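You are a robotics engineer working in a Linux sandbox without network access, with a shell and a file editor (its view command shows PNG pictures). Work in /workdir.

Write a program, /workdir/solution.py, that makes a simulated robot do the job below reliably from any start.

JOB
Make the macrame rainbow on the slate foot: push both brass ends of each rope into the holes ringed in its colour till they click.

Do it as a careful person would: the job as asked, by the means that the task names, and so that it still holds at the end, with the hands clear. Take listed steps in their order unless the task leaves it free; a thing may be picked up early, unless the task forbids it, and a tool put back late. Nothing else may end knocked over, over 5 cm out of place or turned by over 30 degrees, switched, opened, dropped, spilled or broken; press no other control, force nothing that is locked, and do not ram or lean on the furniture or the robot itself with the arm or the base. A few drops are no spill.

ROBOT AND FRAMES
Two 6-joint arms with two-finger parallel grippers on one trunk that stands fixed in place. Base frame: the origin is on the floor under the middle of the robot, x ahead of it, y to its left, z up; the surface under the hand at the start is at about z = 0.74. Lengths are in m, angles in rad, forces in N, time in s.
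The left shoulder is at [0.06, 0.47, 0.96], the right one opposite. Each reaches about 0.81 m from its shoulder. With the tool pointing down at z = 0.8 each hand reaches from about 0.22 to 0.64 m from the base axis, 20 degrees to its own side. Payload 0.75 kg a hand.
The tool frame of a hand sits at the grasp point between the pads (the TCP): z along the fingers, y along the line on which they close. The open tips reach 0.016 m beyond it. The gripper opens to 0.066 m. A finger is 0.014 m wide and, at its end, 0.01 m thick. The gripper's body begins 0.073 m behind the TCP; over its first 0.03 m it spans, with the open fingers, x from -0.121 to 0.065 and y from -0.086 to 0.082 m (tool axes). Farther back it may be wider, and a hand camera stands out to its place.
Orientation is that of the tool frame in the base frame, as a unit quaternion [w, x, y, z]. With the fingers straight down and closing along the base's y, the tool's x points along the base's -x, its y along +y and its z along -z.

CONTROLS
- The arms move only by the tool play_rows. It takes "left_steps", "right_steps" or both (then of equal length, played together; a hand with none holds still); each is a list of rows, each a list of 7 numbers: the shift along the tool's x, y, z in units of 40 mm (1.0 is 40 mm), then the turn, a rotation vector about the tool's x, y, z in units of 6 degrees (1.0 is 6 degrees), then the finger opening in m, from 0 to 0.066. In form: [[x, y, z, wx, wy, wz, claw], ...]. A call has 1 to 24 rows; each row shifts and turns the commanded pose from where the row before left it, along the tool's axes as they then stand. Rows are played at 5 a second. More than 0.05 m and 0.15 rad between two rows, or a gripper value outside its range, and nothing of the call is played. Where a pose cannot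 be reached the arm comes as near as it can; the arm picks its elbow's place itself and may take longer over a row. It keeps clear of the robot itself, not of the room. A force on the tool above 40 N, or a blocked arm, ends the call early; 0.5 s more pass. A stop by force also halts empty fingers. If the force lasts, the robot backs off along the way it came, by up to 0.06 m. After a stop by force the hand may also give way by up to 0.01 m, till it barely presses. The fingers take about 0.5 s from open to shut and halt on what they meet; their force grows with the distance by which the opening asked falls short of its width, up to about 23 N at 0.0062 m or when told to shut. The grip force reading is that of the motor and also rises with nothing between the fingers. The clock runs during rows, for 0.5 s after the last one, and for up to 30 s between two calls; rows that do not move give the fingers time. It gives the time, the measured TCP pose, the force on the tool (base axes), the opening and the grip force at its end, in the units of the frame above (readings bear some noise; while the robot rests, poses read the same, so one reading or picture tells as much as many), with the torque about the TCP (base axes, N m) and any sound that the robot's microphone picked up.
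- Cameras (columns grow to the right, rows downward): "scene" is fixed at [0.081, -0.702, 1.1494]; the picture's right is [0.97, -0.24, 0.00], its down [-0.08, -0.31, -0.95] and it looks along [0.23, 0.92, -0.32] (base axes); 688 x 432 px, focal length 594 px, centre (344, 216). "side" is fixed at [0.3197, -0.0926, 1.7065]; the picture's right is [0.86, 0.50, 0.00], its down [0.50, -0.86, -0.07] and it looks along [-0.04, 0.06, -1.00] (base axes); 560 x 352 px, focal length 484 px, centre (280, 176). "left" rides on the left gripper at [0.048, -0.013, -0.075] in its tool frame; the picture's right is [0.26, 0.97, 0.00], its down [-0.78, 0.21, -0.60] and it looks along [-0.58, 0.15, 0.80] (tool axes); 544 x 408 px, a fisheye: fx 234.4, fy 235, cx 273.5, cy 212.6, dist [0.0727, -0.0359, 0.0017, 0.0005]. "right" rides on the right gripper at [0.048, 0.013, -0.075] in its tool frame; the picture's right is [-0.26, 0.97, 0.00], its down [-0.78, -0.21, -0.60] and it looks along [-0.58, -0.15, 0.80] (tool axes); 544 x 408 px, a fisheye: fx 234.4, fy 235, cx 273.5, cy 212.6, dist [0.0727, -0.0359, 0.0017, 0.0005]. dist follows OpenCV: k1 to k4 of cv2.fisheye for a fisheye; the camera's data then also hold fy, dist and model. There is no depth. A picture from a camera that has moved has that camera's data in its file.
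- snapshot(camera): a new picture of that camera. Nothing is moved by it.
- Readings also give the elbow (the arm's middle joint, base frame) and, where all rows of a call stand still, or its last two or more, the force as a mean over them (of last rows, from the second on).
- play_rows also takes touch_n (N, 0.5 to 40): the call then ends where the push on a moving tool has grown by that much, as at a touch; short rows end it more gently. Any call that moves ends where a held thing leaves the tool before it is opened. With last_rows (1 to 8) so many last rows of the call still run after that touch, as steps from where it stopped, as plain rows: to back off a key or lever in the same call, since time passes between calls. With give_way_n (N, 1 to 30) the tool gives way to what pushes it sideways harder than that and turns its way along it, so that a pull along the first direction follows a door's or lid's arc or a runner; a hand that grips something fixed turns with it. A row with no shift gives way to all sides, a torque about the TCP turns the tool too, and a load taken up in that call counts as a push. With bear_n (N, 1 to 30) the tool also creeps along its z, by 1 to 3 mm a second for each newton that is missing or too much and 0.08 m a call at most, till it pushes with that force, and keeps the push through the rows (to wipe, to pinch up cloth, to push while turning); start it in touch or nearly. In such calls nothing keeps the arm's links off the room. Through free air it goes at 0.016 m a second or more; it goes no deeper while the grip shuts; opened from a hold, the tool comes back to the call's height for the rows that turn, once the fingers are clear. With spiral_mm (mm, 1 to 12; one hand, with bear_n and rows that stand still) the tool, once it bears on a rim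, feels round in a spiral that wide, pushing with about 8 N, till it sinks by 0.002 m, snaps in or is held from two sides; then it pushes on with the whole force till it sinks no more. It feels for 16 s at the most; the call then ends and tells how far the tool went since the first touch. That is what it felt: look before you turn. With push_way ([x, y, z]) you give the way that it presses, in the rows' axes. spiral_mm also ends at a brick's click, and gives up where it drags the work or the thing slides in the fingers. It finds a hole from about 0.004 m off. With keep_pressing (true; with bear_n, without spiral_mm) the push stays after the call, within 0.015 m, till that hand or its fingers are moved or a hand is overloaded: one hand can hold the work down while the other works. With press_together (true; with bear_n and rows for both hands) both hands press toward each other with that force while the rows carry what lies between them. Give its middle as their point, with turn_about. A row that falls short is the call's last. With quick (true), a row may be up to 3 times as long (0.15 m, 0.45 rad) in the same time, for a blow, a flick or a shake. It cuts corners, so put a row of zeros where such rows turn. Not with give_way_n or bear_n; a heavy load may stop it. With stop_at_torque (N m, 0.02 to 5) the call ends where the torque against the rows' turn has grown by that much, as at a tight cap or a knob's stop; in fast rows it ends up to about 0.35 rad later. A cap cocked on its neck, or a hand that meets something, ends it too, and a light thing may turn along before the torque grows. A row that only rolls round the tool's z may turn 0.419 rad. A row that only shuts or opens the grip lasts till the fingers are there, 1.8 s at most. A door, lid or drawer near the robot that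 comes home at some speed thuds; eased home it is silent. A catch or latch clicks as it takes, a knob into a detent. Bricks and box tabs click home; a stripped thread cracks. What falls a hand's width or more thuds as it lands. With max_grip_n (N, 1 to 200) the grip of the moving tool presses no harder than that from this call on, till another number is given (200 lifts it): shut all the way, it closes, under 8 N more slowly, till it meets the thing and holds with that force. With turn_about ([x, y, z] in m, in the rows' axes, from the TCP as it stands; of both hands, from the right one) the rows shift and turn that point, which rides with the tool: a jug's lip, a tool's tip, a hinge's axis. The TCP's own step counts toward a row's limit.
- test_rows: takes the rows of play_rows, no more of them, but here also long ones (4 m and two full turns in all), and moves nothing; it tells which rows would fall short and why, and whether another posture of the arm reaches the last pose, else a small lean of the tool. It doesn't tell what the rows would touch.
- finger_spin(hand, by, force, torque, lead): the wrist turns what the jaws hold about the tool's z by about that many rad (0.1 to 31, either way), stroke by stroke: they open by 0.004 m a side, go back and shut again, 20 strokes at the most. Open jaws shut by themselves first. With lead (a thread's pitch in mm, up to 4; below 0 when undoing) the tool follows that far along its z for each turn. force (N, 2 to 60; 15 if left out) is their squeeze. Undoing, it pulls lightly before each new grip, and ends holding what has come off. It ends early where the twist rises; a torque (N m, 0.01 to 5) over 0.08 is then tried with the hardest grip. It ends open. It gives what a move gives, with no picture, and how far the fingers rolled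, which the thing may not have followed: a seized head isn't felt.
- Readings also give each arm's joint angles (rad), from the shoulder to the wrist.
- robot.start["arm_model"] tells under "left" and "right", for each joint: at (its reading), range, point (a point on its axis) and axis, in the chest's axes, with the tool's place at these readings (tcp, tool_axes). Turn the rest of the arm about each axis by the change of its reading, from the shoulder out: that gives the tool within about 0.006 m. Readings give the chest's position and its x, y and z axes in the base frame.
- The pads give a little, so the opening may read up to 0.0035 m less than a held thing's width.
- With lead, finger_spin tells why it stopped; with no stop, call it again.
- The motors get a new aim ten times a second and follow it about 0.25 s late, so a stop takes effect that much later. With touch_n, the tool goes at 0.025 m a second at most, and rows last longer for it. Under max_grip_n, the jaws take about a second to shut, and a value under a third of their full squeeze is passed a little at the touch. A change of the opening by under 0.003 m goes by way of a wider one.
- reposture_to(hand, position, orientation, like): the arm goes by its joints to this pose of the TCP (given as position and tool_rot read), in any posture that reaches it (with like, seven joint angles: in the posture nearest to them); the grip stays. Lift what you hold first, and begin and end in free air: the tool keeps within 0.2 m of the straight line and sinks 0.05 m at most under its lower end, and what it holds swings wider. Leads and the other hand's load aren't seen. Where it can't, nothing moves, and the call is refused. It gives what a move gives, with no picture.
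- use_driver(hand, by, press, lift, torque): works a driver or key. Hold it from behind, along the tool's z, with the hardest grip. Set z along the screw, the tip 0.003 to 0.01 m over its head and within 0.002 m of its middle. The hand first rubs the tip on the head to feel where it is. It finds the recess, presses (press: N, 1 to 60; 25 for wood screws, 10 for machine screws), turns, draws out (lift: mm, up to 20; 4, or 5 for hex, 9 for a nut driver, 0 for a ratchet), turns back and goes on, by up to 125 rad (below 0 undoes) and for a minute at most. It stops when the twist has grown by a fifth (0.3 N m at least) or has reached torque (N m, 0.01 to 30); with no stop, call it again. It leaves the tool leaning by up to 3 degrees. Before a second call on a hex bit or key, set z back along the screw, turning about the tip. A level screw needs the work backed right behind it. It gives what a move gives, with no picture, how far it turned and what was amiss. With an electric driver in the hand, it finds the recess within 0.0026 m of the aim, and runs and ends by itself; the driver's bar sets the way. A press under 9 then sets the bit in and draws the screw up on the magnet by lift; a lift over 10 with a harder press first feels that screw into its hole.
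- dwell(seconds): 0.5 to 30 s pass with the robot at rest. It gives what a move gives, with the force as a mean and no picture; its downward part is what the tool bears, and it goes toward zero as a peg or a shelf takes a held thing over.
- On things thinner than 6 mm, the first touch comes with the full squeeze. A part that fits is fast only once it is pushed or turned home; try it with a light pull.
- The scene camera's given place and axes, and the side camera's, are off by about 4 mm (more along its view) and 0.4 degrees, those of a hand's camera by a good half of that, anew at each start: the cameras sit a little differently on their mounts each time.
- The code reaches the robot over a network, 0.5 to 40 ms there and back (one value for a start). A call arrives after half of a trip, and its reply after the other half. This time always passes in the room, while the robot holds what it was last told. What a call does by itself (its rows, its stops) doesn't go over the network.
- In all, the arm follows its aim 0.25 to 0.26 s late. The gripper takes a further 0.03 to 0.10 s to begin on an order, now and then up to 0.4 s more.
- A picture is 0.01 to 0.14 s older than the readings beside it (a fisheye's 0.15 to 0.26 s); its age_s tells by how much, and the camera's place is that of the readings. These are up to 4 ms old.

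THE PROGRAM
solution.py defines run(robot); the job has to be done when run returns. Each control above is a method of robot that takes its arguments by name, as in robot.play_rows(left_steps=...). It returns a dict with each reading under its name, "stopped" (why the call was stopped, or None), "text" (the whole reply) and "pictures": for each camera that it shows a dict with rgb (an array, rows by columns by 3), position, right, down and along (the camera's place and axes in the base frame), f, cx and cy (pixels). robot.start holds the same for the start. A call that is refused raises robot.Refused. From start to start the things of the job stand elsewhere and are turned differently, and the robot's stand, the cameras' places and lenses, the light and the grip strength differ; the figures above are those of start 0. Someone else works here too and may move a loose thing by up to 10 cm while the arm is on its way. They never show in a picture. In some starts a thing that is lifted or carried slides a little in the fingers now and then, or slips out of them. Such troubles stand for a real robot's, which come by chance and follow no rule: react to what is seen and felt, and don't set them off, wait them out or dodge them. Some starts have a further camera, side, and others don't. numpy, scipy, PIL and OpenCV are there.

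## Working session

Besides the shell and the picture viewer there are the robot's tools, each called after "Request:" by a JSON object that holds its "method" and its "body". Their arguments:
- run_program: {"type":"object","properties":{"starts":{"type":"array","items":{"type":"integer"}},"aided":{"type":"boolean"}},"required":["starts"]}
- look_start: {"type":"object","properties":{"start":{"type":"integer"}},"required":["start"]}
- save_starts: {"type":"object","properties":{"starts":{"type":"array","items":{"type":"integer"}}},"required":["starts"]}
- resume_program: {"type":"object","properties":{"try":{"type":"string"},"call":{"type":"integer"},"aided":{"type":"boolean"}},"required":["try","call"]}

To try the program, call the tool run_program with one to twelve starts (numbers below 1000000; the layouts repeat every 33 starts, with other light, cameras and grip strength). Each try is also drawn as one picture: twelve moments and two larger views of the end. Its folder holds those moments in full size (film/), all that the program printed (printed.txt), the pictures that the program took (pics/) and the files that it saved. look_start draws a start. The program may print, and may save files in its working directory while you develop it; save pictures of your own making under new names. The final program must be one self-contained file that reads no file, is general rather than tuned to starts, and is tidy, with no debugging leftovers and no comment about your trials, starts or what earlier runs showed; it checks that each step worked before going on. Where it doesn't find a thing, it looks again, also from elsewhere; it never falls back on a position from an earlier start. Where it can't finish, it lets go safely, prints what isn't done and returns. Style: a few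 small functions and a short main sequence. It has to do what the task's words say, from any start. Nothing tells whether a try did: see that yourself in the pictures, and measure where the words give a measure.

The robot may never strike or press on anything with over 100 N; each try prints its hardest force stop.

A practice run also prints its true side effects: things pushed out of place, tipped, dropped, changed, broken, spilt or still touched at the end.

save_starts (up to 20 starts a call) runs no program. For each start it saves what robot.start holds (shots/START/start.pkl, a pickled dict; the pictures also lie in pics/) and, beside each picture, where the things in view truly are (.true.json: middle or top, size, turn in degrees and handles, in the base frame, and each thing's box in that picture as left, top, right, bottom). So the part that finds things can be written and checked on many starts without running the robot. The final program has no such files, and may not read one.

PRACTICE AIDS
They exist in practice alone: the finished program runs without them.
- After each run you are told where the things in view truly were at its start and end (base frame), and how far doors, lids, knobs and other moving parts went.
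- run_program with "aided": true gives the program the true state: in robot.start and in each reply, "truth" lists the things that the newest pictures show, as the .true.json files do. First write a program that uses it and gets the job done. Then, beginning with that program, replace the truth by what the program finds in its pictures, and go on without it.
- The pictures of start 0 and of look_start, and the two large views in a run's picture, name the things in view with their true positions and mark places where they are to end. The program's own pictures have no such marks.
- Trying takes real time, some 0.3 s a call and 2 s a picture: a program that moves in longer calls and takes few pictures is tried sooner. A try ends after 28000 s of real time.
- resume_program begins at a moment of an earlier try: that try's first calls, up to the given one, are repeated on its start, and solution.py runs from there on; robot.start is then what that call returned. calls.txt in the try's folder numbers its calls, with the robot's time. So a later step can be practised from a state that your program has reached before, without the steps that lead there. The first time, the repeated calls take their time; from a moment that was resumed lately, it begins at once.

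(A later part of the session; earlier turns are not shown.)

```bash
cd /workdir; cat src/p3.py
```

```text
# ---------------------------------------------------------------- keeping clear

def box_points(low, high):
    return grid(*(np.linspace(a, b, int((b - a) / 0.016) + 2) for a, b in zip(low, high)))


# The gripper's rail, camera, bracket and wrist motor, in the tool frame.
HAND_BODY = np.vstack([box_points(*box) for box in (
    ((-0.038, -0.08, -0.108), (0.028, 0.08, -0.073)), ((0.042, 0.002, -0.1), (0.065, 0.024, -0.08)),
    ((-0.121, -0.025, -0.135), (-0.06, 0.025, -0.09)), ((-0.04, -0.04, -0.23), (0.04, 0.04, -0.13)))])
CARD_SIZE = (0.049, 0.1, 0.126)  # half width, half length, height
SIGHT_LINE = unit(np.array([-0.12, -0.12, 1]))


def box_distance(points, half):
    beyond = abs(points) - half
    return np.linalg.norm(np.maximum(beyond, 0), axis=1) + np.minimum(beyond.max(1), 0)


def hand_points(opening):
    return np.vstack([finger_points(opening, -1), finger_points(opening, 1), HAND_BODY])


def find_card(views):
    """The pose of the folded card: its roof looks white, and the table shows all round it."""
    up, along, side = grid([0.06, 0.3, 0.55, 0.8], np.linspace(-0.094, 0.094, 5), [-1, 1]).T
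    roof = np.c_[side * (1 - up) * (CARD_SIZE[0] - 0.003), along, up * CARD_SIZE[2]]
    skirt = np.vstack([grid([-0.06, 0.06], [-0.09, -0.03, 0.03, 0.09], [0]), grid([-0.04, 0.04], [-0.11, 0.11], [0])])
    places = grid(np.arange(0.25, 0.68, 0.006), np.arange(-0.45, 0.45, 0.006), [TABLE])
    places = places[sum(view.shows("white", places + 0.02 * Z) - view.shows("wood", places + 0.02 * Z)
                        for view in views) > 0.5]
    best = (0.6, None)
    for yaw in np.radians(np.arange(-45, 46, 5)) if len(places) else ():
        axes = turn(Z * yaw)
        white, seen = (sum(view.shows(material, places[:, None] + roof @ axes.T) for view in views).sum(1)
                       for material in ("white", "anything"))
        table = np.max([view.shows("wood", places[:, None] + skirt @ axes.T) for view in views], 0).mean(1)
        match = white / (seen + 10) + 0.5 * table
        if match.max() > best[0]:
            best = (match.max(), pose(places[match.argmax()], axes))
    return best[1]


def find_ropes(views):
    """The places over the table that most views show as rope or brass, by colour; brass counts as yellow."""
    def solid_ones(cells):
        votes = np.zeros((len(cells), 4), np.float32)
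        for view in views:
            pixels = view.pixels(cells)
            votes += np.column_stack([sample(view.like[material], pixels) for material in (*HOLE_OFFSET, "anything")])
            keep = votes[:, 3] - votes[:, :3].sum(1) < 1.5
            cells, votes = cells[keep], votes[keep]
        return np.c_[cells, votes[:, :3].argmax(1)][votes[:, :3].sum(1) > np.maximum(0.72 * votes[:, 3], 1.5)]

    heights = TABLE + np.arange(0.006, 0.17, 0.005)
    solid = in_parts(solid_ones, grid(np.arange(0.14, 0.66, 0.004), np.arange(-0.5, 0.22, 0.004), heights), 30000)
    return {colour: flattened(solid[solid[:, 3] == k, :3]) for k, colour in enumerate(HOLE_OFFSET)}


def flattened(cells):
    """Views from above make a lying rope look tall; drop the places just over it."""
    height = cells[:, 2] - TABLE
    lying = cKDTree(np.vstack([cells[height < 0.008, :2], np.zeros(2)]))
    return cells[(height < 0.013) | (height > 0.06) | (lying.query(cells[:, :2])[0] > 0.013)]


def lies_across(views, colour, other, cells):
    """Whether another rope shows in the gaps of the rope that lies in these places."""
    xs, ys = (np.arange(low - 0.06, high + 0.06, 0.002) for low, high in zip(cells.min(0)[:2], cells.max(0)[:2]))
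    plane = grid(xs, ys, [TABLE + 0.009]).reshape(len(xs), len(ys), 3)
    disc, areas = cv2.getStructuringElement(cv2.MORPH_ELLIPSE, (15, 15)), []
    for view in views:
        bridged = cv2.erode(cv2.morphologyEx(view.shows(colour, plane), cv2.MORPH_CLOSE, disc), np.ones((2, 2)))
        areas.append(np.sum((bridged > 0.5) & (view.shows(other, plane) > 0.5)))
    return np.median(areas) > 12


def follow_rope(plug, cells):
    """The likeliest of many paths along a lying rope from this plug on, in steps of a centimetre."""
    rope, turns = cKDTree(np.vstack([cells, [plug.centre] * 5])[:, :2]), np.linspace(-0.9, 0.9, 13)
    paths, ways, costs = plug.centre[None, None, :2], np.arctan2(-plug.axis[1:2], -plug.axis[:1]), np.zeros(1)
    for _ in np.arange(0.02, ROPE_LENGTH[plug.colour], 0.01):
        ways, paths = (ways[:, None] + turns).ravel(), np.repeat(paths, len(turns), 0)
        places = paths[:, -1] + 0.01 * np.c_[np.cos(ways), np.sin(ways)]
        costs = (costs[:, None] + turns ** 2).ravel() + np.minimum(rope.query(places, 5)[0].mean(1) / 0.005, 2.5) ** 2
        order = np.argsort(costs)
        distinct = np.unique(np.c_[places / 0.004, ways / 0.25][order].round(), axis=0, return_index=True)[1]
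        keep = order[np.sort(distinct)[:300]]
        paths, ways, costs = np.concatenate([paths, places[:, None]], 1)[keep], ways[keep], costs[keep]
    return paths[0]


def gaps_within(path):
    """The distances between each point of a path and those well behind it."""
    return np.linalg.norm(path[:, None] - path, axis=2) + np.tri(len(path), k=7)


def bends_left(plug, cells):
    """Whether a lying rope bends to the left from this plug on.

    Where its bend is hidden, the path runs back on itself; then the side on which the rest lies decides.
    """
    path = follow_rope(plug, cells)
    steps = np.diff(path, axis=0) @ (1, 1j)
    if np.mean(gaps_within(path).min(1) < 0.008) < 0.16:
        return np.angle(steps[1:] / steps[:-1]).sum() > 0
    gaps, nearest = cKDTree(path[:2 * len(path) // 5]).query(cells[:, :2])
    leftward = ((cells[:, :2] - path[nearest]) @ (1, 1j) / steps[nearest]).imag
    return np.sign(leftward[(gaps > 0.012) & (gaps < 0.12)]).sum() > 0


def crosses_on_top(views, plug, cells):
    """Whether this plug's leg lies over the rope's other leg. At a crossing the shading runs along the upper one."""
    path = follow_rope(plug, cells)
    gaps = gaps_within(path)
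    legs = list(np.unravel_index(gaps.argmin(), gaps.shape))
    ways = np.c_[unit(np.gradient(path, axis=0)[legs]), [0, 0]]
    if gaps.min() > 0.007 or abs(np.cross(*ways)[2]) < 0.4:
        return False
    patch = np.r_[path[legs].mean(0), TABLE + 0.02] + grid(*[np.linspace(-0.007, 0.007, 8)] * 2, [0])
    roughness = np.zeros(2)
    for view in views:
        brightness = channels(view.picture)[0]
        ahead, behind = (sample(brightness, view.pixels(patch + step * ways[:, None])) for step in (0.002, -0.002))
        roughness += abs(ahead - behind) @ view.shows(plug.colour, patch)
    return roughness[0] < 0.6 * roughness[1]


class Room:
    """What the hand has to keep clear of: table, platform, foot, card and the plugs already seated.

    `unsure` is the hole, if any, where a plug may have been left short of its click;
    `tried` holds the tool poses of the grasps tried since the last plug went home.
    """

    def __init__(self, calibration):
        self.calibration, self.card, self.unsure, self.tried = calibration, None, None, []
        self.seated = {colour: set() for colour in HOLE_OFFSET}

    def hole(self, colour, side):
        return to_world(self.calibration.foot(), side * HOLE_OFFSET[colour] * Y)

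    def gaps(self, points):
        """Distances of points from the table, and from everything else."""
        on_foot = to_local(self.calibration.foot(), points)
        gaps = [box_distance(on_foot + FOOT_HALF[2] * Z, FOOT_HALF), box_distance(points - PLATFORM, PLATFORM_HALF)]
        if self.card is not None:
            x, y, z = abs(to_local(self.card, points)).T
            roof = (x * CARD_SIZE[2] + (z - CARD_SIZE[2]) * CARD_SIZE[0]) / np.hypot(CARD_SIZE[0], CARD_SIZE[2])
            gaps.append(np.max([roof, y - CARD_SIZE[1], z - CARD_SIZE[2]], 0) - 0.008)
        for colour, sides in self.seated.items():
            for side in sides:
                x, y, z = (on_foot - side * HOLE_OFFSET[colour] * Y).T
                gaps.append(np.hypot(np.hypot(x, y), np.maximum(z - 0.035, 0)) - FERRULE_RADIUS)
        return points[:, 2] - TABLE, np.min(gaps, 0)

    def on_open_table(self, cells, height):
        return cells[(cells[:, 2] < TABLE + height) & (self.gaps(cells)[1] > 0.005)]

    def lying_part(self, cells):
        """The largest connected part of a rope's places that lies on the open table, if there is one."""
        cells = self.on_open_table(cells, 0.024)
        if len(cells) < 20:
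            return cells[:0]
        tree = cKDTree(cells)
        labels = connected_components(tree.sparse_distance_matrix(tree, 0.009, output_type="coo_matrix"))[1]
        return cells[labels == np.bincount(labels).argmax()]

    def clearance(self, tools, opening):
        points = hand_points(opening)
        return min(np.min(self.gaps(to_world(tool, points))) for tool in tools)

    def from_arches(self, points, ends=1):
        """How far points stay out of the space that the arches take up, once so many ends are seated."""
        if sum(map(len, self.seated.values())) + bool(self.unsure) < ends:
            return 1
        return box_distance(to_local(self.calibration.foot(), points), np.array([0.02, 0.1, 0.14])).min()

    def leeway(self, tool, opening, give=0):
        points = to_world(tool, hand_points(opening))
        return min(np.min(self.gaps(points)), self.from_arches(points) + give)

    def repetition(self, tool):
        """How much a grasp resembles those already tried, about 1 for each that is the same."""
        return sum(np.exp(-np.sum((twist_between(tool, tried) / np.repeat([0.015, 0.5], 3)) ** 2))
                   for tried in self.tried)


# ---------------------------------------------------------------- the arm

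class Trouble(Exception):
    """A step did not work; the hand lets go and the plug is tried afresh."""


def quaternion(tool):
    return np.roll(Rotation.from_matrix(tool[:3, :3]).as_quat(), 1).tolist()


def shifted(tool, shift):
    return pose(tool[:3, 3] + shift, tool[:3, :3])


def rows_between(start, end, opening, step=0.02):
    """Rows for play_rows that lead straight from one commanded pose to another."""
    shift, rotation = np.split(twist_between(start, end), 2)
    count = int(max(np.linalg.norm(shift) / step, np.linalg.norm(rotation) / 0.1)) + 1
    return [[*(shift @ turn(rotation * k / count) / count / 0.04), *(np.degrees(rotation) / count / 6), opening]
            for k in range(count)]


def strides(start, end, longest):
    return np.linspace(start, end, int(np.abs(end - start).max() / longest) + 2)[1:]


def joint_stops(start, end, longest=1.2):
    """Strides between two postures. None ends with the wrist straight, where the posture would be ambiguous."""
    stops = strides(start, end, longest)
    stops[:, 4] = np.copysign(np.maximum(abs(stops[:, 4]), 0.12), stops[:, 4])
    return stops


def park_left_hand(robot):
    w, *xyz = robot.start["left_tool_rot"]
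    start = pose(robot.start["left_position"], Rotation.from_quat([*xyz, w]).as_matrix())
    rows = rows_between(start, pose((0.3, 0.45, 1.1), start[:3, :3]), WIDE_OPEN, 0.035)
    robot.play_rows(left_steps=np.array(rows).tolist())


class Arm:
    """The right arm. Poses are true ones; commands and readings pass through the calibration.

    Each joint trails its command by its sag, and by its friction in the way it last moved.
    """
    FRICTION = np.array([4, 11, 7.5, 3, 3, 4.5]) / 1000
    NEAR_ENOUGH = np.array([0.7, 0.8, 1, 2, 2, 4]) / 1000

    def __init__(self, robot):
        self.robot, self.opening, self.clicked = robot, WIDE_OPEN, False
        self.read(robot.start)
        picture = robot.start["pictures"]["right"]
        axes = Rotation.from_matrix(np.column_stack([picture[way] for way in ("right", "down", "along")]))
        self.calibration = Calibration(np.linalg.solve(forward(self.q), pose(picture["position"], axes.as_matrix())))
        self.room, self.gains = Room(self.calibration), colour_gains(picture, self.calibration.mount)
        self.command, self.sag, self.strain, self.friction = self.q, np.zeros(6), np.zeros(6), self.FRICTION

    def read(self, reply):
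        """Take in a reply. The position is read more finely than the joints, so it refines them."""
        q = np.delete(reply["right_joint angles"], 2)
        jacobian = slopes(lambda at: forward(at)[:3, 3], q)
        self.q = q + np.linalg.pinv(jacobian) @ (reply["right_position"] - forward(q)[:3, 3])
        self.width = reply["right_opening"]
        self.clicked |= "snap" in str(reply.get("heard"))
        return reply

    @property
    def tool(self):
        return self.calibration.hand(self.q)

    @property
    def wrist(self):
        return 1 if self.q[4] > 0 else -1

    def joints(self, tool):
        q = self.calibration.joints_for(tool, self.wrist)
        if q is None:
            raise Trouble("out of reach")
        return q

    def look(self):
        picture = self.robot.snapshot(camera="right")["pictures"]["right"]
        picture = {**picture, "rgb": cv2.transform(np.ascontiguousarray(picture["rgb"]), np.diag(self.gains))}
        self.calibration.moved_to(self.q)
        view = View(picture, self.tool, self.calibration.seat(), max(self.width, 0))
        if self.width > WIDE_OPEN - 0.001 and not self.calibration.seat_known():
            self.calibration.sight_fingers(view)
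        self.calibration.track_foot(view)
        return view

    def aim(self, q):
        self.strain = np.clip(self.strain + (q - self.command) / self.friction, -1, 1)
        self.command = q

    def play(self, stops=(), still=2, step=0.02, **options):
        """Lead the command straight through these joint angles, then rest."""
        rows = []
        for q in stops:
            rows += rows_between(forward(self.command), forward(q), self.opening, step)
            self.aim(q)
        rows += [[0, 0, 0, 0, 0, 0, self.opening]] * still
        for first in range(0, len(rows), 24):
            reply = self.robot.play_rows(right_steps=np.array(rows[first:first + 24], float).tolist(), **options)
            if self.read(reply)["stopped"] or "out of reach" in reply["text"]:
                self.relax()
                raise Trouble("the arm fell short: " + (reply["stopped"] or "out of reach"))

    def set_joints(self, q):
        tool = forward(q)
        reply = self.robot.reposture_to(hand="right", position=tool[:3, 3].tolist(), orientation=quaternion(tool),
                                        like=np.insert(q, 2, 0).tolist())
        self.aim(q)
        return self.read(reply)

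    def relax(self):
        """Put the command where the arm is, which takes all load off the hand."""
        self.set_joints(self.q + self.sag)
        self.strain = np.zeros(6)

    def follow(self, path):
        """Pass through these joint angles in free air; by rows where a move by the joints is refused."""
        for goal in path:
            goal = goal + self.sag + np.sign(goal - self.q) * self.friction
            for q in joint_stops(self.command, goal):
                try:
                    stopped = self.set_joints(q)["stopped"]
                except self.robot.Refused:
                    stopped = self.play(strides(self.command, q, 0.07), step=0.04)
                if stopped or np.abs(self.q - q).max() > 0.3:
                    self.relax()
                    raise Trouble("the arm fell short: " + (stopped or "it took another posture"))
        self.play(still=1)
        self.sag = self.command - self.q - self.strain * self.friction

    def grip(self, opening):
        self.opening = opening
        self.play(still=3)

    def glide(self, tool, step=0.02):
        """Move straight to a pose. Joints that turn back are first led across their friction."""
        miss = self.joints(tool) - self.q
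        moving = abs(miss) > self.NEAR_ENOUGH
        taut = self.command + moving * (np.sign(miss) - self.strain) * self.friction
        self.play([taut, taut + moving * miss], step=step)

    def settle(self, tool, tolerance=0.0006):
        """Close in on a pose in free air, learning the friction from the joints that turn back."""
        for attempt in range(7):
            before = self.strain
            self.glide(tool, 0.008)
            if attempt:
                short = (self.joints(tool) - self.q) * (self.strain - before) / 2
                self.friction = np.clip(self.friction + 0.3 * short, 0.5 * self.FRICTION, 1.7 * self.FRICTION)
            if np.linalg.norm(self.tool[:3, 3] - tool[:3, 3]) < tolerance:
                return

    def route(self, tool, wrist, least_height=0):
        """The postures on the way to a pose: direct if the way is clear, else up, over and down; or None."""
        goal = self.calibration.joints_for(tool, wrist) if wrist else None
        if goal is None:
            return None
        for room, give in ((0.027, 0), (0.012, 0), (0.012, 0.02)):
            for inward, height in grid([0, 0.06, 0.12], np.maximum([0, 0.95, 1.0, 1.06], least_height)):
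                up, over = self.raised(self.q, height, inward), self.raised(goal, height, max(inward - 0.06, 0))
                stops = [self.q, up, over, goal]
                if all(q is not None for q in stops) and self.path_is_clear(stops, room, give):
                    return [q for q, after in zip(stops[1:], stops[2:])
                            if min(np.abs(q - after).max(), np.abs(q - self.q).max()) > 0.02] + [goal]
        return None

    def swing(self, tool, wrist, least_height=0):
        route = self.route(tool, wrist, least_height)
        if route is None:
            raise Trouble("no clear way for the hand")
        self.follow(route)

    def raised(self, q, height, inward=0):
        """This posture lifted to a height, drawn towards the shoulder and tilted as far as reach needs; or None."""
        tool = self.calibration.hand(q)
        lift, way = max(height - tool[2, 3], 0) * Z, unit((SHOULDER - tool[:3, 3]) * (1, 1, 0))
        for distance in np.arange(inward, 0.2, 0.02):
            goal = shifted(tool, lift + distance * way)
            lifted = self.calibration.joints_for(goal, np.sign(q[4]))
            if lifted is None or not within_limits(lifted) or np.abs(lifted - q).max() > 1.5:
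                lifted = self.calibration.bring(q, np.zeros(3), goal[:3, 3])
            if lifted is not None:
                return lifted
        return None

    def rise(self, height):
        q = self.raised(self.q, height)
        if q is None:
            raise Trouble("out of reach")
        self.follow([q])

    def path_is_clear(self, stops, room, give):
        for first, second in zip(stops, stops[1:]):
            way = [first, *joint_stops(first, second)]
            way = np.vstack([first, *(strides(*pair, 0.06) for pair in zip(way, way[1:]))])
            gaps = np.array([self.room.leeway(self.calibration.hand(q), self.width, give) for q in way])
            if gaps.min() < min(gaps[0], gaps[-1], room) - 0.002:
                return False
        return True

    def choose_wrist(self, tools, wrists=(1, -1)):
        """The wrist's bend that reaches all these poses well, preferably the present one; or None."""
        options = []
        for wrist in wrists:
            path = [self.calibration.joints_for(tool, wrist) for tool in tools]
            reached = all(q is not None and abs(q[4]) > 0.25 and within_limits(q) for q in path)
            if reached and np.ptp(path, axis=0).max() < 1.2:
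                options.append((np.abs(path[0] - self.q).max() + 1.5 * (wrist != self.wrist) - 0.5 * wrist, wrist))
        return min(options)[1] if options else None

    def view_of(self, target, heading, tilt, distance):
        """Look at a place, leaning towards the shoulder as far as reach needs; None if the hand cannot get there."""
        for lean, back in grid(np.arange(0, 0.8, 0.1), [0, 0.05]):
            axes = turn(lean * unit(np.cross(target - SHOULDER, Z))) @ leaning(np.radians(heading), np.radians(tilt))
            tool = pose(target - axes @ (self.calibration.mount[:3, 3] + (distance + back) * SIGHT_LINE), axes)
            wrist = self.choose_wrist([tool])
            if self.room.leeway(tool, self.opening) > 0.03 and (route := self.route(tool, wrist)):
                self.follow(route)
                return self.look()
        return None

    def views_of(self, target, sights):
        views = [self.view_of(np.asarray(target), *sight) for sight in sights]
        return [view for view in views if view]
```

```bash
cd /workdir; cat src/p1.py src/p2.py
```

```text
"""Plug the three ropes of a macrame rainbow into its slate foot, outermost first.

The right hand does the work, guided by its own camera. Every sight of the foot also
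calibrates the arm, whose readings alone are too coarse for a 6 mm pin.
"""
import collections
import contextlib
import copy
import functools

import cv2
import numpy as np
from scipy.sparse.csgraph import connected_components
from scipy.spatial import cKDTree
from scipy.spatial.transform import Rotation

# The work. The foot's frame lies in the middle of its top, with y along the row of holes.
TABLE, FOOT_TOP = 0.74, 0.772
FOOT_HALF = np.array([0.0375, 0.13, 0.016])
HOLE_OFFSET = {"red": 0.092, "yellow": 0.064, "blue": 0.036}
ROPE_LENGTH = {"red": 0.37, "yellow": 0.3, "blue": 0.19}
RING_RADIUS = 0.012
# A plug is placed by the middle of its ferrule and the direction of its pin.
FERRULE_RADIUS, FERRULE_HALF, PIN_RADIUS, PIN_TIP = 0.0075, 0.013, 0.003, 0.027

# The right arm.
SHOULDER = np.array([0.06, -0.47, 0.96])
UPPER_ARM, FOREARM, HAND, ELBOW_BEND = 0.30594, 0.3, 0.1997, 0.1974
JOINT_LOW = np.array([-3.054, -1.815, 0.035, -3.054, -1.833, -3.054])
JOINT_HIGH = np.array([3.054, 1.222, 3.107, 3.054, 2.199, 3.054])
FINGER_TIP, WIDE_OPEN = 0.0165, 0.066
FINGER_COLOUR = np.array([47.3, 42.6, 38.8])
PLATFORM, PLATFORM_HALF = np.array([-0.1, 0, 0.807]), np.array([0.275, 0.8, 0.043])  # the arms stand on it
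X, Y, Z = np.eye(3)


# ---------------------------------------------------------------- geometry

def unit(v):
    return v / (np.linalg.norm(v, axis=-1, keepdims=True) + 1e-12)


def pose(position=(0, 0, 0), axes=np.eye(3)):
    result = np.eye(4)
    result[:3, :3], result[:3, 3] = axes, position
    return result


def turn(vector):
    return cv2.Rodrigues(np.asarray(vector, float))[0]


def twist(six):
    return pose(six[:3], turn(six[3:]))


def twist_between(first, second):
    step = np.linalg.solve(first, second)
    return np.r_[step[:3, 3], Rotation.from_matrix(step[:3, :3]).as_rotvec()]


def to_world(frame, points):
    return points @ frame[:3, :3].T + frame[:3, 3]


def to_local(frame, points):
    return (points - frame[:3, 3]) @ frame[:3, :3]


def leaning(heading, tilt):
    """Tool axes with the fingers tilted from straight down towards a heading, camera below."""
    return turn(Z * heading) @ turn(Y * (np.pi - tilt))


def grid(*ticks):
    return np.stack(np.meshgrid(*ticks, indexing="ij"), -1).reshape(-1, len(ticks))


def in_parts(function, rows, size):
    """Apply a function to so many rows at a time, which bounds the memory it needs."""
    return np.concatenate([function(part) for part in np.array_split(rows, len(rows) // size + 1)])


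def slopes(function, at, step=1e-5):
    """The derivative of a function, with one last axis for its arguments."""
    base = function(at)
    return np.stack([(function(at + step * d) - base) / step for d in np.eye(len(at))], -1)


def forward(q):
    plane = turn(Z * q[0])
    forearm = plane @ turn(Y * (q[1] + q[2]))
    tool = forearm @ turn(Z * q[3]) @ turn(Y * q[4]) @ turn(Z * q[5])
    upper = plane @ turn(Y * (q[1] + ELBOW_BEND))
    return pose(SHOULDER + upper[:, 2] * UPPER_ARM + forearm[:, 2] * FOREARM + tool[:, 2] * HAND, tool)


def within_limits(q, margin=0.08):
    return np.all((q > JOINT_LOW + margin) & (q < JOINT_HIGH - margin))


def inverse(tool, wrist=1):
    """Joint angles for a tool pose with the wrist bent one way (1) or the other (-1), or None."""
    reach = tool[:3, 3] - tool[:3, 2] * HAND - SHOULDER
    length = np.linalg.norm(reach)
    if not 0.15 < length < UPPER_ARM + FOREARM - 0.002:
        return None
    azimuth, pitch = np.arctan2(reach[1], reach[0]), np.arccos(reach[2] / length)
    upper = pitch - np.arccos((UPPER_ARM ** 2 + length ** 2 - FOREARM ** 2) / (2 * UPPER_ARM * length))
    fore = pitch + np.arccos((FOREARM ** 2 + length ** 2 - UPPER_ARM ** 2) / (2 * FOREARM * length))
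    m = (turn(Z * azimuth) @ turn(Y * fore)).T @ tool[:3, :3]
    q = np.array([azimuth, upper - ELBOW_BEND, fore - upper + ELBOW_BEND,
                  np.arctan2(wrist * m[1, 2], wrist * m[0, 2]), wrist * np.arccos(np.clip(m[2, 2], -1, 1)),
                  np.arctan2(wrist * m[2, 1], -wrist * m[2, 0])])
    return q if within_limits(q, 0) else None


def finger_points(opening, side):
    """Points on one wedge-shaped finger, in the tool frame."""
    back, across, out = grid(np.r_[0:0.03:0.005, 0.03:0.091:0.012], [0, 0.5, 1], [0, 1]).T
    top = np.interp(back, [0, 0.055, 0.066], [0.008, 0.018, 0.029])
    bottom = np.interp(back, [0, 0.07], [-0.002, -0.029])
    thickness = np.where(out, np.interp(back, [0, 0.017, 0.06], [0.002, 0.01, 0.028]), 0.1 * back)
    return np.c_[bottom + across * (top - bottom), side * (opening / 2 + thickness), FINGER_TIP - back]


# ---------------------------------------------------------------- pictures

def above(values, level, softness):
    return 0.5 + 0.5 * np.tanh((values - level) / (2 * softness))


def sample(image, pixels):
    """An image's values at pixel positions of any shape; zero outside."""
    flat = np.nan_to_num(pixels.reshape(-1, 2)).astype(np.float32)
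    rows = np.resize(flat, (len(flat) // 1000 + 1, 1000, 2))
    return cv2.remap(image, rows, None, cv2.INTER_LINEAR).ravel()[:len(flat)].reshape(pixels.shape[:-1])


def channels(picture):
    return cv2.split(cv2.GaussianBlur(picture["rgb"].astype(np.float32), (0, 0), 0.6))


class View:
    """A picture of the hand camera, with its pose and how much each pixel looks like each material."""

    def __init__(self, picture, tool, seat, opening):
        self.picture, self.pose = picture, tool @ seat
        r, g, b = channels(picture)
        clear = cv2.circle(np.zeros_like(r), (round(picture["cx"]), round(picture["cy"])), 258, 1, -1)
        for side in (-1, 1):
            finger = self.project(to_local(seat, finger_points(opening, side)))
            cv2.fillConvexPoly(clear, cv2.convexHull(finger.round().astype(np.int32)), 0)
        corners = PLATFORM + PLATFORM_HALF * ((1, 1, 1), (1, -1, 1), (-1, -1, 1), (-1, 1, 1))
        rim = np.vstack(np.linspace(corners, np.roll(corners, -1, 0), 60, axis=1))
        if self.pose[2, 3] > corners[0, 2] + 0.02:
            cv2.fillPoly(clear, [self.pixels(rim).round().astype(np.int32)], 0)
        warm, golden = np.log((r + 6) / (g + 6)), np.log((g + 6) / (b + 6))
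        red = above(warm - np.maximum(golden - 0.3, 0), 0.45, 0.06)
        self.wood_level = float(np.median(np.r_[golden[(clear > 0) & (golden > 0.18) & (golden < 0.5)], 0.35]))
        self.goldness = cv2.morphologyEx(np.clip(golden, self.wood_level, 0.9) * (1 - red) + self.wood_level * red,
                                         cv2.MORPH_CLOSE, np.ones((3, 3)))
        self.grey = above(-golden, -0.2, 0.05) * above(-abs(warm), -0.25, 0.04)
        looks = {"red": red, "yellow": above(self.goldness, self.wood_level + 0.2, 0.04),
                 "blue": above(-warm, 0.2, 0.05), "slate": above(-golden, -0.12, 0.05) * above(-g, -135, 10),
                 "white": self.grey * above(g, 135, 10), "wood": above(golden, 0.2, 0.04) * above(g, 55, 8)}
        self.like = {"anything": clear, **{material: clear * look for material, look in looks.items()}}

    def project(self, points):
        """Pixels of points given in the camera's frame."""
        lens, off_axis = self.picture, np.hypot(points[..., 0], points[..., 1]) + 1e-9
        angle = np.minimum(np.arctan2(off_axis, points[..., 2]), 1.5)
        scale = angle * np.polyval([*lens["dist"][::-1], 1], angle * angle) / off_axis
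        return points[..., :2] * scale[..., None] * (lens["f"], lens["fy"]) + (lens["cx"] + 0.4, lens["cy"] + 0.4)

    def pixels(self, points):
        return self.project(to_local(self.pose, points))

    def shows(self, material, points):
        return sample(self.like[material], self.pixels(points))


def colour_gains(picture, seat):
    """Factors for red, green and blue that give the open fingers, and so all things, their usual colour."""
    fingers = picture["rgb"][View(picture, np.eye(4), seat, WIDE_OPEN).like["anything"] == 0]
    return FINGER_COLOUR / fingers[(fingers[:, 1] > 15) & (fingers[:, 1] < 90)].mean(0)


@functools.lru_cache(maxsize=1)
def edge_images(view):
    """For each kind of edge: what lies inside, what lies outside, and what drops across it."""
    r, g, b = channels(view.picture)
    like, gold, dark = view.like, above(view.goldness, view.wood_level + 0.2, 0.04), above(-r, -95, 10)
    return {"red": (like["red"], view.grey, r - g), "blue": (like["blue"], view.grey, b - r),
            "yellow": (like["yellow"], view.grey, (r + g) / 2 - b), "slate": (like["slate"], like["wood"], -r),
            "brass": (gold, 1 - gold, -b), "finger": (dark, 1 - dark, -r)}


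def find_edges(view, pixels, normals, materials, width):
    """How far out along each normal the edge of its material lies, and whether there is one."""
    steps = np.arange(-width - 2, width + 2.1, 0.5)
    lines = pixels[:, None] + normals[:, None] * steps[:, None]
    offsets, found = np.zeros(len(pixels)), np.zeros(len(pixels), bool)
    for material in set(materials):
        mine = materials == material
        inside, outside, level = (sample(image, lines[mine]) for image in edge_images(view)[material])
        agrees = inside[:, :-8] * outside[:, 8:]
        drop = np.maximum(level[:, 3:-5] - level[:, 5:-3], 0)
        best = (agrees * drop * np.exp(-0.5 * (steps[4:-4] / width) ** 2))[:, 1:-1].argmax(1) + 1
        row = np.arange(len(best))
        before, peak, after = drop[row, best - 1], drop[row, best], drop[row, best + 1]
        between = np.clip(0.5 * (before - after) / np.minimum(before - 2 * peak + after, -1e-3), -1, 1)
        offsets[mine] = steps[4:-4][best] + 0.5 * between
        found[mine] = (agrees[row, best] > 0.35) & (peak > 4)
    return offsets, found


def fit_outline(view, outline, materials, prior, widest):
    """Fit a model to the picture's edges, searching ever more narrowly.

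    outline(x) gives three rows of points in the camera's frame: on the model's outline, a
    little along it, and a little inside it. Returns x, its covariance and which points fit.
    """
    x, information = np.zeros(len(prior)), np.linalg.inv(prior)
    for width in [w for w in (30, 20, 12, 8, 5) if w <= widest] + [3, 2]:
        pixels, along, inside = view.project(outline(x))
        normals = unit((along - pixels)[:, ::-1] * (1, -1))
        normals *= np.sign(((pixels - inside) * normals).sum(1))[:, None]
        offsets, found = find_edges(view, pixels, normals, materials, width)
        jacobian = slopes(lambda at: (view.project(outline(at)[0]) * normals).sum(1), x)
        start, spread = x, max(0.5, width / 4)
        for _ in range(5):
            miss = jacobian @ (x - start) - offsets
            weights = found / (spread ** 2 + miss ** 2) / 4
            covariance = np.linalg.inv(jacobian.T @ (jacobian * weights[:, None]) + information)
            x = x - covariance @ (jacobian.T @ (weights * miss) + information @ x)
    return x, covariance, found & (abs(miss) < 1)


# ---------------------------------------------------------------- the foot

def foot_outline(eye):
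    """The rings and the foot's silhouette as seen from a place, both in the foot's frame."""
    rows, materials = [], []
    for colour, offset in HOLE_OFFSET.items():
        for side, angle in grid([-1, 1], np.arange(20) * np.pi / 10):
            out = np.array([np.cos(angle), np.sin(angle), 0])
            rows.append([side * offset * Y + RING_RADIUS * out + 0.0004 * Z, np.cross(out, Z), -out])
            materials.append(colour)
    eye, bevelled = eye + FOOT_HALF[2] * Z, FOOT_HALF - (0.0002, 0, 0.001)
    for axis in range(3):
        for signs in grid([-1, 1], [-1, 1]):
            corner = np.insert(signs, axis, 0)
            if np.sum(eye * corner > FOOT_HALF) == 1:
                for t in np.arange(0.006 - FOOT_HALF[axis], FOOT_HALF[axis] - 0.004, 0.008):
                    direction = np.eye(3)[axis]
                    rows.append([corner * bevelled + t * direction - FOOT_HALF[2] * Z, direction, -corner])
                    materials.append("slate")
    points, along, inward = np.swapaxes(rows, 0, 1)
    return np.array([points, points + 1e-4 * along, points + 1e-3 * inward]), np.array(materials)


def fingertip_outline():
    """The outline of the wide-open fingertips as the hand camera sees it, in the tool frame."""
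    corners = np.array([(11, 9.9, 0.2), (8.2, 0.4, 17), (-1.9, 0.2, 16.2), (-8.4, 2, -0.9)]) / 1000 + Y * WIDE_OPEN / 2
    rows = []
    for path in (corners, corners * (1, -1, 1)):
        for start, end in zip(path, path[1:]):
            for t in np.linspace(0.2, 0.8, 7):
                point = start + t * (end - start)
                rows.append([point, point + 0.01 * (end - start), point + 0.05 * (path.mean(0) - point)])
    return np.swapaxes(rows, 0, 1)


def search_foot(view):
    """Where the row of rings best matches the picture: (x, y, yaw) and the match, 0 to 1."""
    xs, ys = np.arange(0.25, 0.72, 0.003), np.arange(-0.5, 0.3, 0.003)
    plane = grid(xs, ys, [FOOT_TOP]).reshape(len(xs), len(ys), 3)
    seen = {m: cv2.blur(view.shows(m, plane), (5, 5)) for m in (*HOLE_OFFSET, "slate")}
    marks = [(c, 0, s * d) for c, d in HOLE_OFFSET.items() for s in (-1, 1)]
    marks += [("slate", x, y) for x, y in grid([-0.025, 0.025], [-0.1, 0, 0.1])] + [("slate", 0, 0)]
    best = (None, 0)
    for yaw in np.radians(np.arange(-90, 90, 3)):
        rings, slate = 0, 0
        for material, x, y in marks:
            shift = (turn(Z * yaw) @ (x, y, 0))[:2] / 0.003
            moved = np.roll(seen[material], -shift.round().astype(int), (0, 1))
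            rings, slate = (rings, slate + moved / 7) if material == "slate" else (rings + moved / 6, slate)
        match = rings * slate
        i, j = np.unravel_index(match.argmax(), match.shape)
        if match[i, j] > best[1]:
            best = (np.array([xs[i], ys[j], yaw]), match[i, j])
    return best


class Calibration:
    """A Kalman filter over the joint offsets, the camera's seat, the hand's passing error and the foot."""
    JOINTS, SEAT, PASSING, FOOT = slice(0, 6), slice(6, 12), slice(12, 18), slice(18, 21)
    PASSING_SPREAD = np.repeat([0.0012, 0.006], 3)

    def __init__(self, mount):
        self.mount, self.x, self.q = mount, np.zeros(21), np.zeros(6)
        self.cov = np.diag(np.r_[[0.03] * 6, [0.0023] * 3, [0.003] * 3, self.PASSING_SPREAD, [1] * 3] ** 2)

    def hand(self, q, x=None):
        x = self.x if x is None else x
        return forward(q + x[self.JOINTS]) @ twist(x[self.PASSING])

    def seat(self, x=None):
        return self.mount @ twist((self.x if x is None else x)[self.SEAT])

    def foot(self, x=None):
        place = (self.x if x is None else x)[self.FOOT]
        return pose((*place[:2], FOOT_TOP), turn(Z * place[2]))

    def joints_for(self, tool, wrist):
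        q = inverse(tool @ np.linalg.inv(twist(self.x[self.PASSING])), wrist)
        return None if q is None else q - self.x[self.JOINTS]

    def bring(self, q, point, place):
        """These joints with shoulder and elbow moved so that a point of the hand comes to a place, or None."""
        def miss(at):
            return to_world(self.hand(at), point) - place

        q = np.clip(q, JOINT_LOW + 0.1, JOINT_HIGH - 0.1)
        for _ in range(5):
            q = q - np.r_[np.linalg.solve(slopes(miss, q)[:, :3], miss(q)), 0, 0, 0]
        return q if np.linalg.norm(miss(q)) < 0.002 and within_limits(q) and q[2] > ELBOW_BEND + 0.2 else None

    def seat_known(self):
        return np.trace(self.cov[6:9, 6:9]) < 0.0012 ** 2

    def foot_known(self):
        return self.cov[18, 18] < 0.5

    def moved_to(self, q):
        """The passing error is forgotten as the arm moves."""
        keep = np.ones(21)
        keep[self.PASSING] = np.exp(-0.05 - np.linalg.norm(q - self.q))
        self.x, self.cov, self.q = self.x * keep, self.cov * np.outer(keep, keep), q
        self.cov[self.PASSING, self.PASSING] += np.diag((1 - keep[self.PASSING] ** 2) * self.PASSING_SPREAD ** 2)

    def doubt_foot(self, distance):
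        self.cov[self.FOOT, self.FOOT] += np.diag(np.array([distance, distance, 6 * distance]) ** 2)

    def place_foot(self, place):
        self.x[self.FOOT] = place
        self.cov[self.FOOT, :] = self.cov[:, self.FOOT] = 0
        self.doubt_foot(0.03)

    def learn(self, view, camera, points, materials, slack):
        """Update from the outline of a thing, camera(x) being the camera's pose in that thing's frame."""
        expected = camera(self.x)
        jacobian = slopes(lambda x: twist_between(expected, camera(x)), self.x)
        prior = jacobian @ self.cov @ jacobian.T
        widest = 8 + 300 * np.sqrt(np.trace(prior[:3, :3])) / np.linalg.norm(expected[:3, 3])
        shift, posterior, fits = fit_outline(
            view, lambda x: to_local(expected @ twist(x), points), materials, prior, widest)
        if fits.sum() >= 25 and np.sum(fits & (materials != "slate")) >= 10:
            gain = self.cov @ jacobian.T @ np.linalg.inv(prior)
            for _ in range(2):
                self.x = self.x + gain @ twist_between(camera(self.x), expected @ twist(shift))
            self.cov = self.cov - (1 - slack) * gain @ (prior - posterior) @ gain.T
        view.pose = self.hand(self.q) @ self.seat()
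        return fits

    def sight_fingers(self, view):
        points = fingertip_outline()
        self.learn(view, self.seat, points, np.full(points.shape[1], "finger"), 0.02)

    def sight_foot(self, view):
        """Returns how many of the 120 points on the six rings fit the picture."""
        def camera(x):
            return np.linalg.solve(self.foot(x), self.hand(self.q, x) @ self.seat(x))

        return self.learn(view, camera, *foot_outline(camera(self.x)[:3, 3]), 0)[:120].sum()

    def track_foot(self, view):
        """Sight the foot, and search the whole picture for it if few of its rings are where they were."""
        fitting = self.sight_foot(view) if self.foot_known() else 0
        place, match = search_foot(view) if fitting < 45 else (None, 0)
        if match > 0.15:
            afresh = copy.deepcopy(self)
            afresh.place_foot(place)
            if afresh.sight_foot(view) > max(fitting + 20, 45):
                self.x, self.cov = afresh.x, afresh.cov
        view.pose = self.hand(self.q) @ self.seat()


# ---------------------------------------------------------------- the plugs

class Plug:
    def __init__(self, centre, axis, colour=None, score=0):
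        self.centre, self.axis, self.colour, self.score = centre, unit(axis), colour, score

    def seen_from(self, frame):
        return Plug(to_local(frame, self.centre), self.axis @ frame[:3, :3], self.colour, self.score)

    def tip(self):
        return self.centre + PIN_TIP * self.axis

    def frame(self, sideways):
        x = unit(np.cross(sideways, self.axis))
        return pose(self.centre, np.column_stack([x, np.cross(self.axis, x), self.axis]))

    def distance(self, points, behind=FERRULE_HALF):
        """How far points lie from the plug's centre line."""
        along = np.clip((points - self.centre) @ self.axis, -behind, PIN_TIP)
        return np.linalg.norm(points - self.centre - along[:, None] * self.axis, axis=1)


# Test points on a plug's silhouette, in mm: place along the axis, place sideways, bulge of an end
# face seen obliquely, and the outward normal (along, sideways). Ferrule, shoulders, pin, tip.
SILHOUETTE = np.array([(t, s * 7.5, 0, 0, s) for t in (-10, 0, 10) for s in (-1, 1)]
                      + [(13, s * 5.8, 4.8, 1, 0) for s in (-1, 1)]
                      + [(23, s * 3, 0, 0, s) for s in (-1, 1)] + [(24, 0, 0, 1, 0)])


def match_plugs(view, colour, centres, axes, margin):
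    """For guessed plugs: how well they fit, with a rope of this colour behind, and how much this view counts."""
    ray = unit(centres - view.pose[:3, 3])
    cosine = np.sum(axes * ray, 1)[:, None]
    sine, along = np.sqrt(1 - cosine ** 2), unit(axes - cosine * ray)
    origin = view.pixels(centres)
    steps = np.stack([view.pixels(centres + 0.01 * way) - view.pixels(centres - 0.01 * way)
                      for way in (along, np.cross(ray, along))], 1) / 20

    def at(image, t, w):
        return sample(image, origin[:, None] + np.stack(np.broadcast_arrays(t, w), -1) @ steps)

    t, w, bulge, normal_t, normal_w = SILHOUETTE.T
    t = t * sine + bulge * abs(cosine) + 3 * (w == 0)
    inner, outer = (at(view.goldness, t + m * normal_t, w + m * normal_w) for m in (-margin - 0.5, margin))
    edges = np.clip((inner - outer) / (0.5 * (inner - view.wood_level) + 0.1), 0.03, 1)
    pin = np.prod(edges[:, 8:], 1) ** (1 / 3)
    body = at(view.like["yellow"], np.array([-9, -9, 0, 0, 9, 9]) * sine, np.tile([-4, 4], 3)).mean(1)
    fit = np.sqrt(pin * body) * (0.5 * edges[:, :6].mean(1) + 0.25 * edges[:, 6:8].mean(1) + 0.25 * pin)
    behind = -13 * sine - 7.5 * abs(cosine) - np.array([1, 1, 4, 4]) - margin
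    rope = at(view.like[colour], behind, np.tile([-2.5, 2.5], 2)).mean(1)
    nearness = 0.2 / np.linalg.norm(centres - view.pose[:3, 3], axis=1)
    return fit, rope, (nearness * sine[:, 0] * at(view.like["anything"], t, w).mean(1) ** 2) ** 2


def score_plugs(views, colour, centres, axes, margin):
    """The views' joint vote on guessed plugs, with a slight preference for those that lie on the table."""
    fits, ropes, counts = np.swapaxes([match_plugs(view, colour, centres, axes, margin) for view in views], 0, 1)
    fit, rope = (np.sum(values * counts, 0) / (counts.sum(0) + 0.1) for values in (fits, ropes))
    lowest = centres[:, 2] - np.maximum(FERRULE_RADIUS * np.hypot(*axes.T[:2]) + FERRULE_HALF * abs(axes[:, 2]),
                                        -PIN_TIP * axes[:, 2])
    lying = np.exp(-((lowest - TABLE) / 0.003) ** 2 - (axes[:, 2] / 0.1) ** 2)
    return (fit * np.minimum(0.5 + 0.5 * rope, 2 * rope) * (1 + 0.06 * lying)
            - 30 * np.maximum(TABLE - 0.001 - lowest, 0))


def score_plug(views, plug):
    return score_plugs(views, plug.colour, plug.centre[None], plug.axis[None], 1.5)[0]


def refine_plug(views, plug, spread=0.003):
    """Improve a guess by drawing ever tighter clouds of guesses round the best ones."""
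    random = np.random.default_rng(0)
    cloud = np.r_[plug.centre, plug.axis] + random.normal(size=(400, 6)) * np.repeat([spread, 0.15], 3)
    for margin in (2.5, 2.5, 2, 2, 1.5, 1.5, 1.5, 1.5):
        cloud[:, 3:] = unit(cloud[:, 3:])
        best = cloud[np.argsort(-score_plugs(views, plug.colour, cloud[:, :3], cloud[:, 3:], margin))[:40]]
        cloud = random.multivariate_normal(best.mean(0), 1.5 * np.cov(best.T), 400)
    plug = Plug(best[:, :3].mean(0), best[:, 3:].mean(0), plug.colour)
    plug.score = score_plug(views, plug)
    return plug


def sidestep(view, plug, sideways):
    """How far to one side of its expected place a close view shows a plug."""
    steps = grid(np.linspace(-0.004, 0.004, 17), np.linspace(-0.003, 0.003, 7))
    centres = plug.centre + steps @ [sideways, plug.axis]
    scores = score_plugs([view], plug.colour, centres, np.tile(plug.axis, (len(steps), 1)), 1)
    return sideways * steps[scores > scores.max() - 0.06, 0].mean() * (scores.max() > 0.45)


def golden_places(views):
    """The places over the table that most views show as brass or yellow rope."""
    blurred = [cv2.blur(view.like["yellow"], (5, 5)) for view in views]

    def golden_ones(cells):
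        golden = seen = 0
        for view, image in zip(views, blurred):
            pixels = view.pixels(cells)
            golden, seen = golden + sample(image, pixels), seen + sample(view.like["anything"], pixels)
        return cells[(golden > 1.2) & (golden > 0.55 * seen)]

    heights = TABLE + np.arange(0.0075, 0.13, 0.006)
    return in_parts(golden_ones, grid(np.arange(0.12, 0.68, 0.004), np.arange(-0.55, 0.25, 0.004), heights), 30000)


def guess_plugs(views, colour):
    """Many rough guesses: golden places with a short golden stub on one side and the rope on the other."""
    number = np.arange(200)
    rise, angle = (number + 0.5) / 140 - 1, number * np.pi * (3 - np.sqrt(5))
    ways = np.c_[np.sqrt(1 - rise ** 2) * np.cos(angle), np.sqrt(1 - rise ** 2) * np.sin(angle), rise]

    def hints(cells):
        hint = np.zeros((len(cells), len(ways)), np.float32)
        for view in views:
            body, pin, beyond = (view.shows("yellow", cells[:, None] + t * ways) for t in (-0.006, 0.019, 0.034))
            hint += body * pin * (1 - beyond) * view.shows(colour, cells[:, None] - 0.022 * ways)
        return hint

    places = golden_places(views)
    place, way = np.divmod(np.argsort(-in_parts(hints, places, 150), axis=None)[:30000], len(ways))
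    return places[place], ways[way]


def find_plugs(views, colour, least=0.5):
    """The plugs of one rope whose bare pins these views show, the surest first."""
    centres, axes = guess_plugs(views, colour)
    scores = score_plugs(views, colour, centres, axes, 3)
    plugs = []
    while len(scores) and scores.max() > 0.6 * least and len(plugs) < 12:
        best = scores.argmax()
        plugs.append(refine_plug(views, Plug(centres[best], axes[best], colour)))
        scores[(np.linalg.norm(centres - centres[best], axis=1) < 0.014) & (axes @ axes[best] > 0.5)] = 0
    found = []
    for plug in sorted(plugs, key=lambda p: -p.score):
        if plug.score > least and all(np.linalg.norm(plug.centre - p.centre) > 0.014 for p in found):
            found.append(plug)
    return found


def plug_outline(plug):
    """The outline of a plug given in the camera's frame, seen from about its side."""
    side = unit(np.cross(plug.axis, plug.centre))
    near = np.cross(plug.axis, side)
    rows = []
    # Rims: place along the axis, radius, the end they face, and the angles at which they show.
    for t, radius, end, angles in ((PIN_TIP, 0.0018, 1, (-40, -15, 15, 40)),
                                   (FERRULE_HALF, 0.0068, 1, (-66, -56, -46, -38, 38, 46, 56, 66)),
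                                   (-FERRULE_HALF, 0.0068, -1, (-75, -66, 66, 75))):
        middle = plug.centre + t * plug.axis
        bulge = end * np.sign(plug.axis @ middle) * near
        rows += [[middle + radius * (np.cos(a) * bulge + np.sin(a) * side), np.cos(a) * side - np.sin(a) * bulge,
                  -end * plug.axis] for a in np.radians(angles)]
    for radius, span in ((FERRULE_RADIUS, (-0.0115, 0.0115, 20)), (PIN_RADIUS, (0.016, 0.024, 5))):
        rows += [[plug.centre + t * plug.axis + s * radius * side, plug.axis, -s * side]
                 for t, s in grid(np.linspace(*span), [-1, 1])]
    points, along, inward = np.swapaxes(rows, 0, 1)
    return np.array([points, points + 1e-4 * along, points + 1e-3 * inward])


def measure_held(view, seat, guess, slides=(0, -0.004, 0.004)):
    """The plug between the fingers, in the tool frame; its score is the share of its outline that fits."""
    def moved(x):
        return Plug(guess.centre * (1, 0, 1) + x[:3], turn((x[3], x[4], 0)) @ (guess.axis * (1, 0, 1)), guess.colour)

    materials = np.full(plug_outline(guess).shape[1], "brass")
    prior = np.diag(np.array([0.002, 0.00005, 0.002, 0.012, 0.12]) ** 2)
    options = []
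    for slide, pitch in grid(slides, [0, -0.14, 0.14]):
        start = np.r_[slide * guess.axis, 0, pitch]
        x, _, fits = fit_outline(view, lambda x: plug_outline(moved(start + x).seen_from(seat)), materials, prior, 8)
        options.append((fits.mean(), start + x))
    best = max(share for share, _ in options)
    plug = moved(np.median([x for share, x in options if share > best - 0.03], 0))
    plug.score = best
    return plug
```

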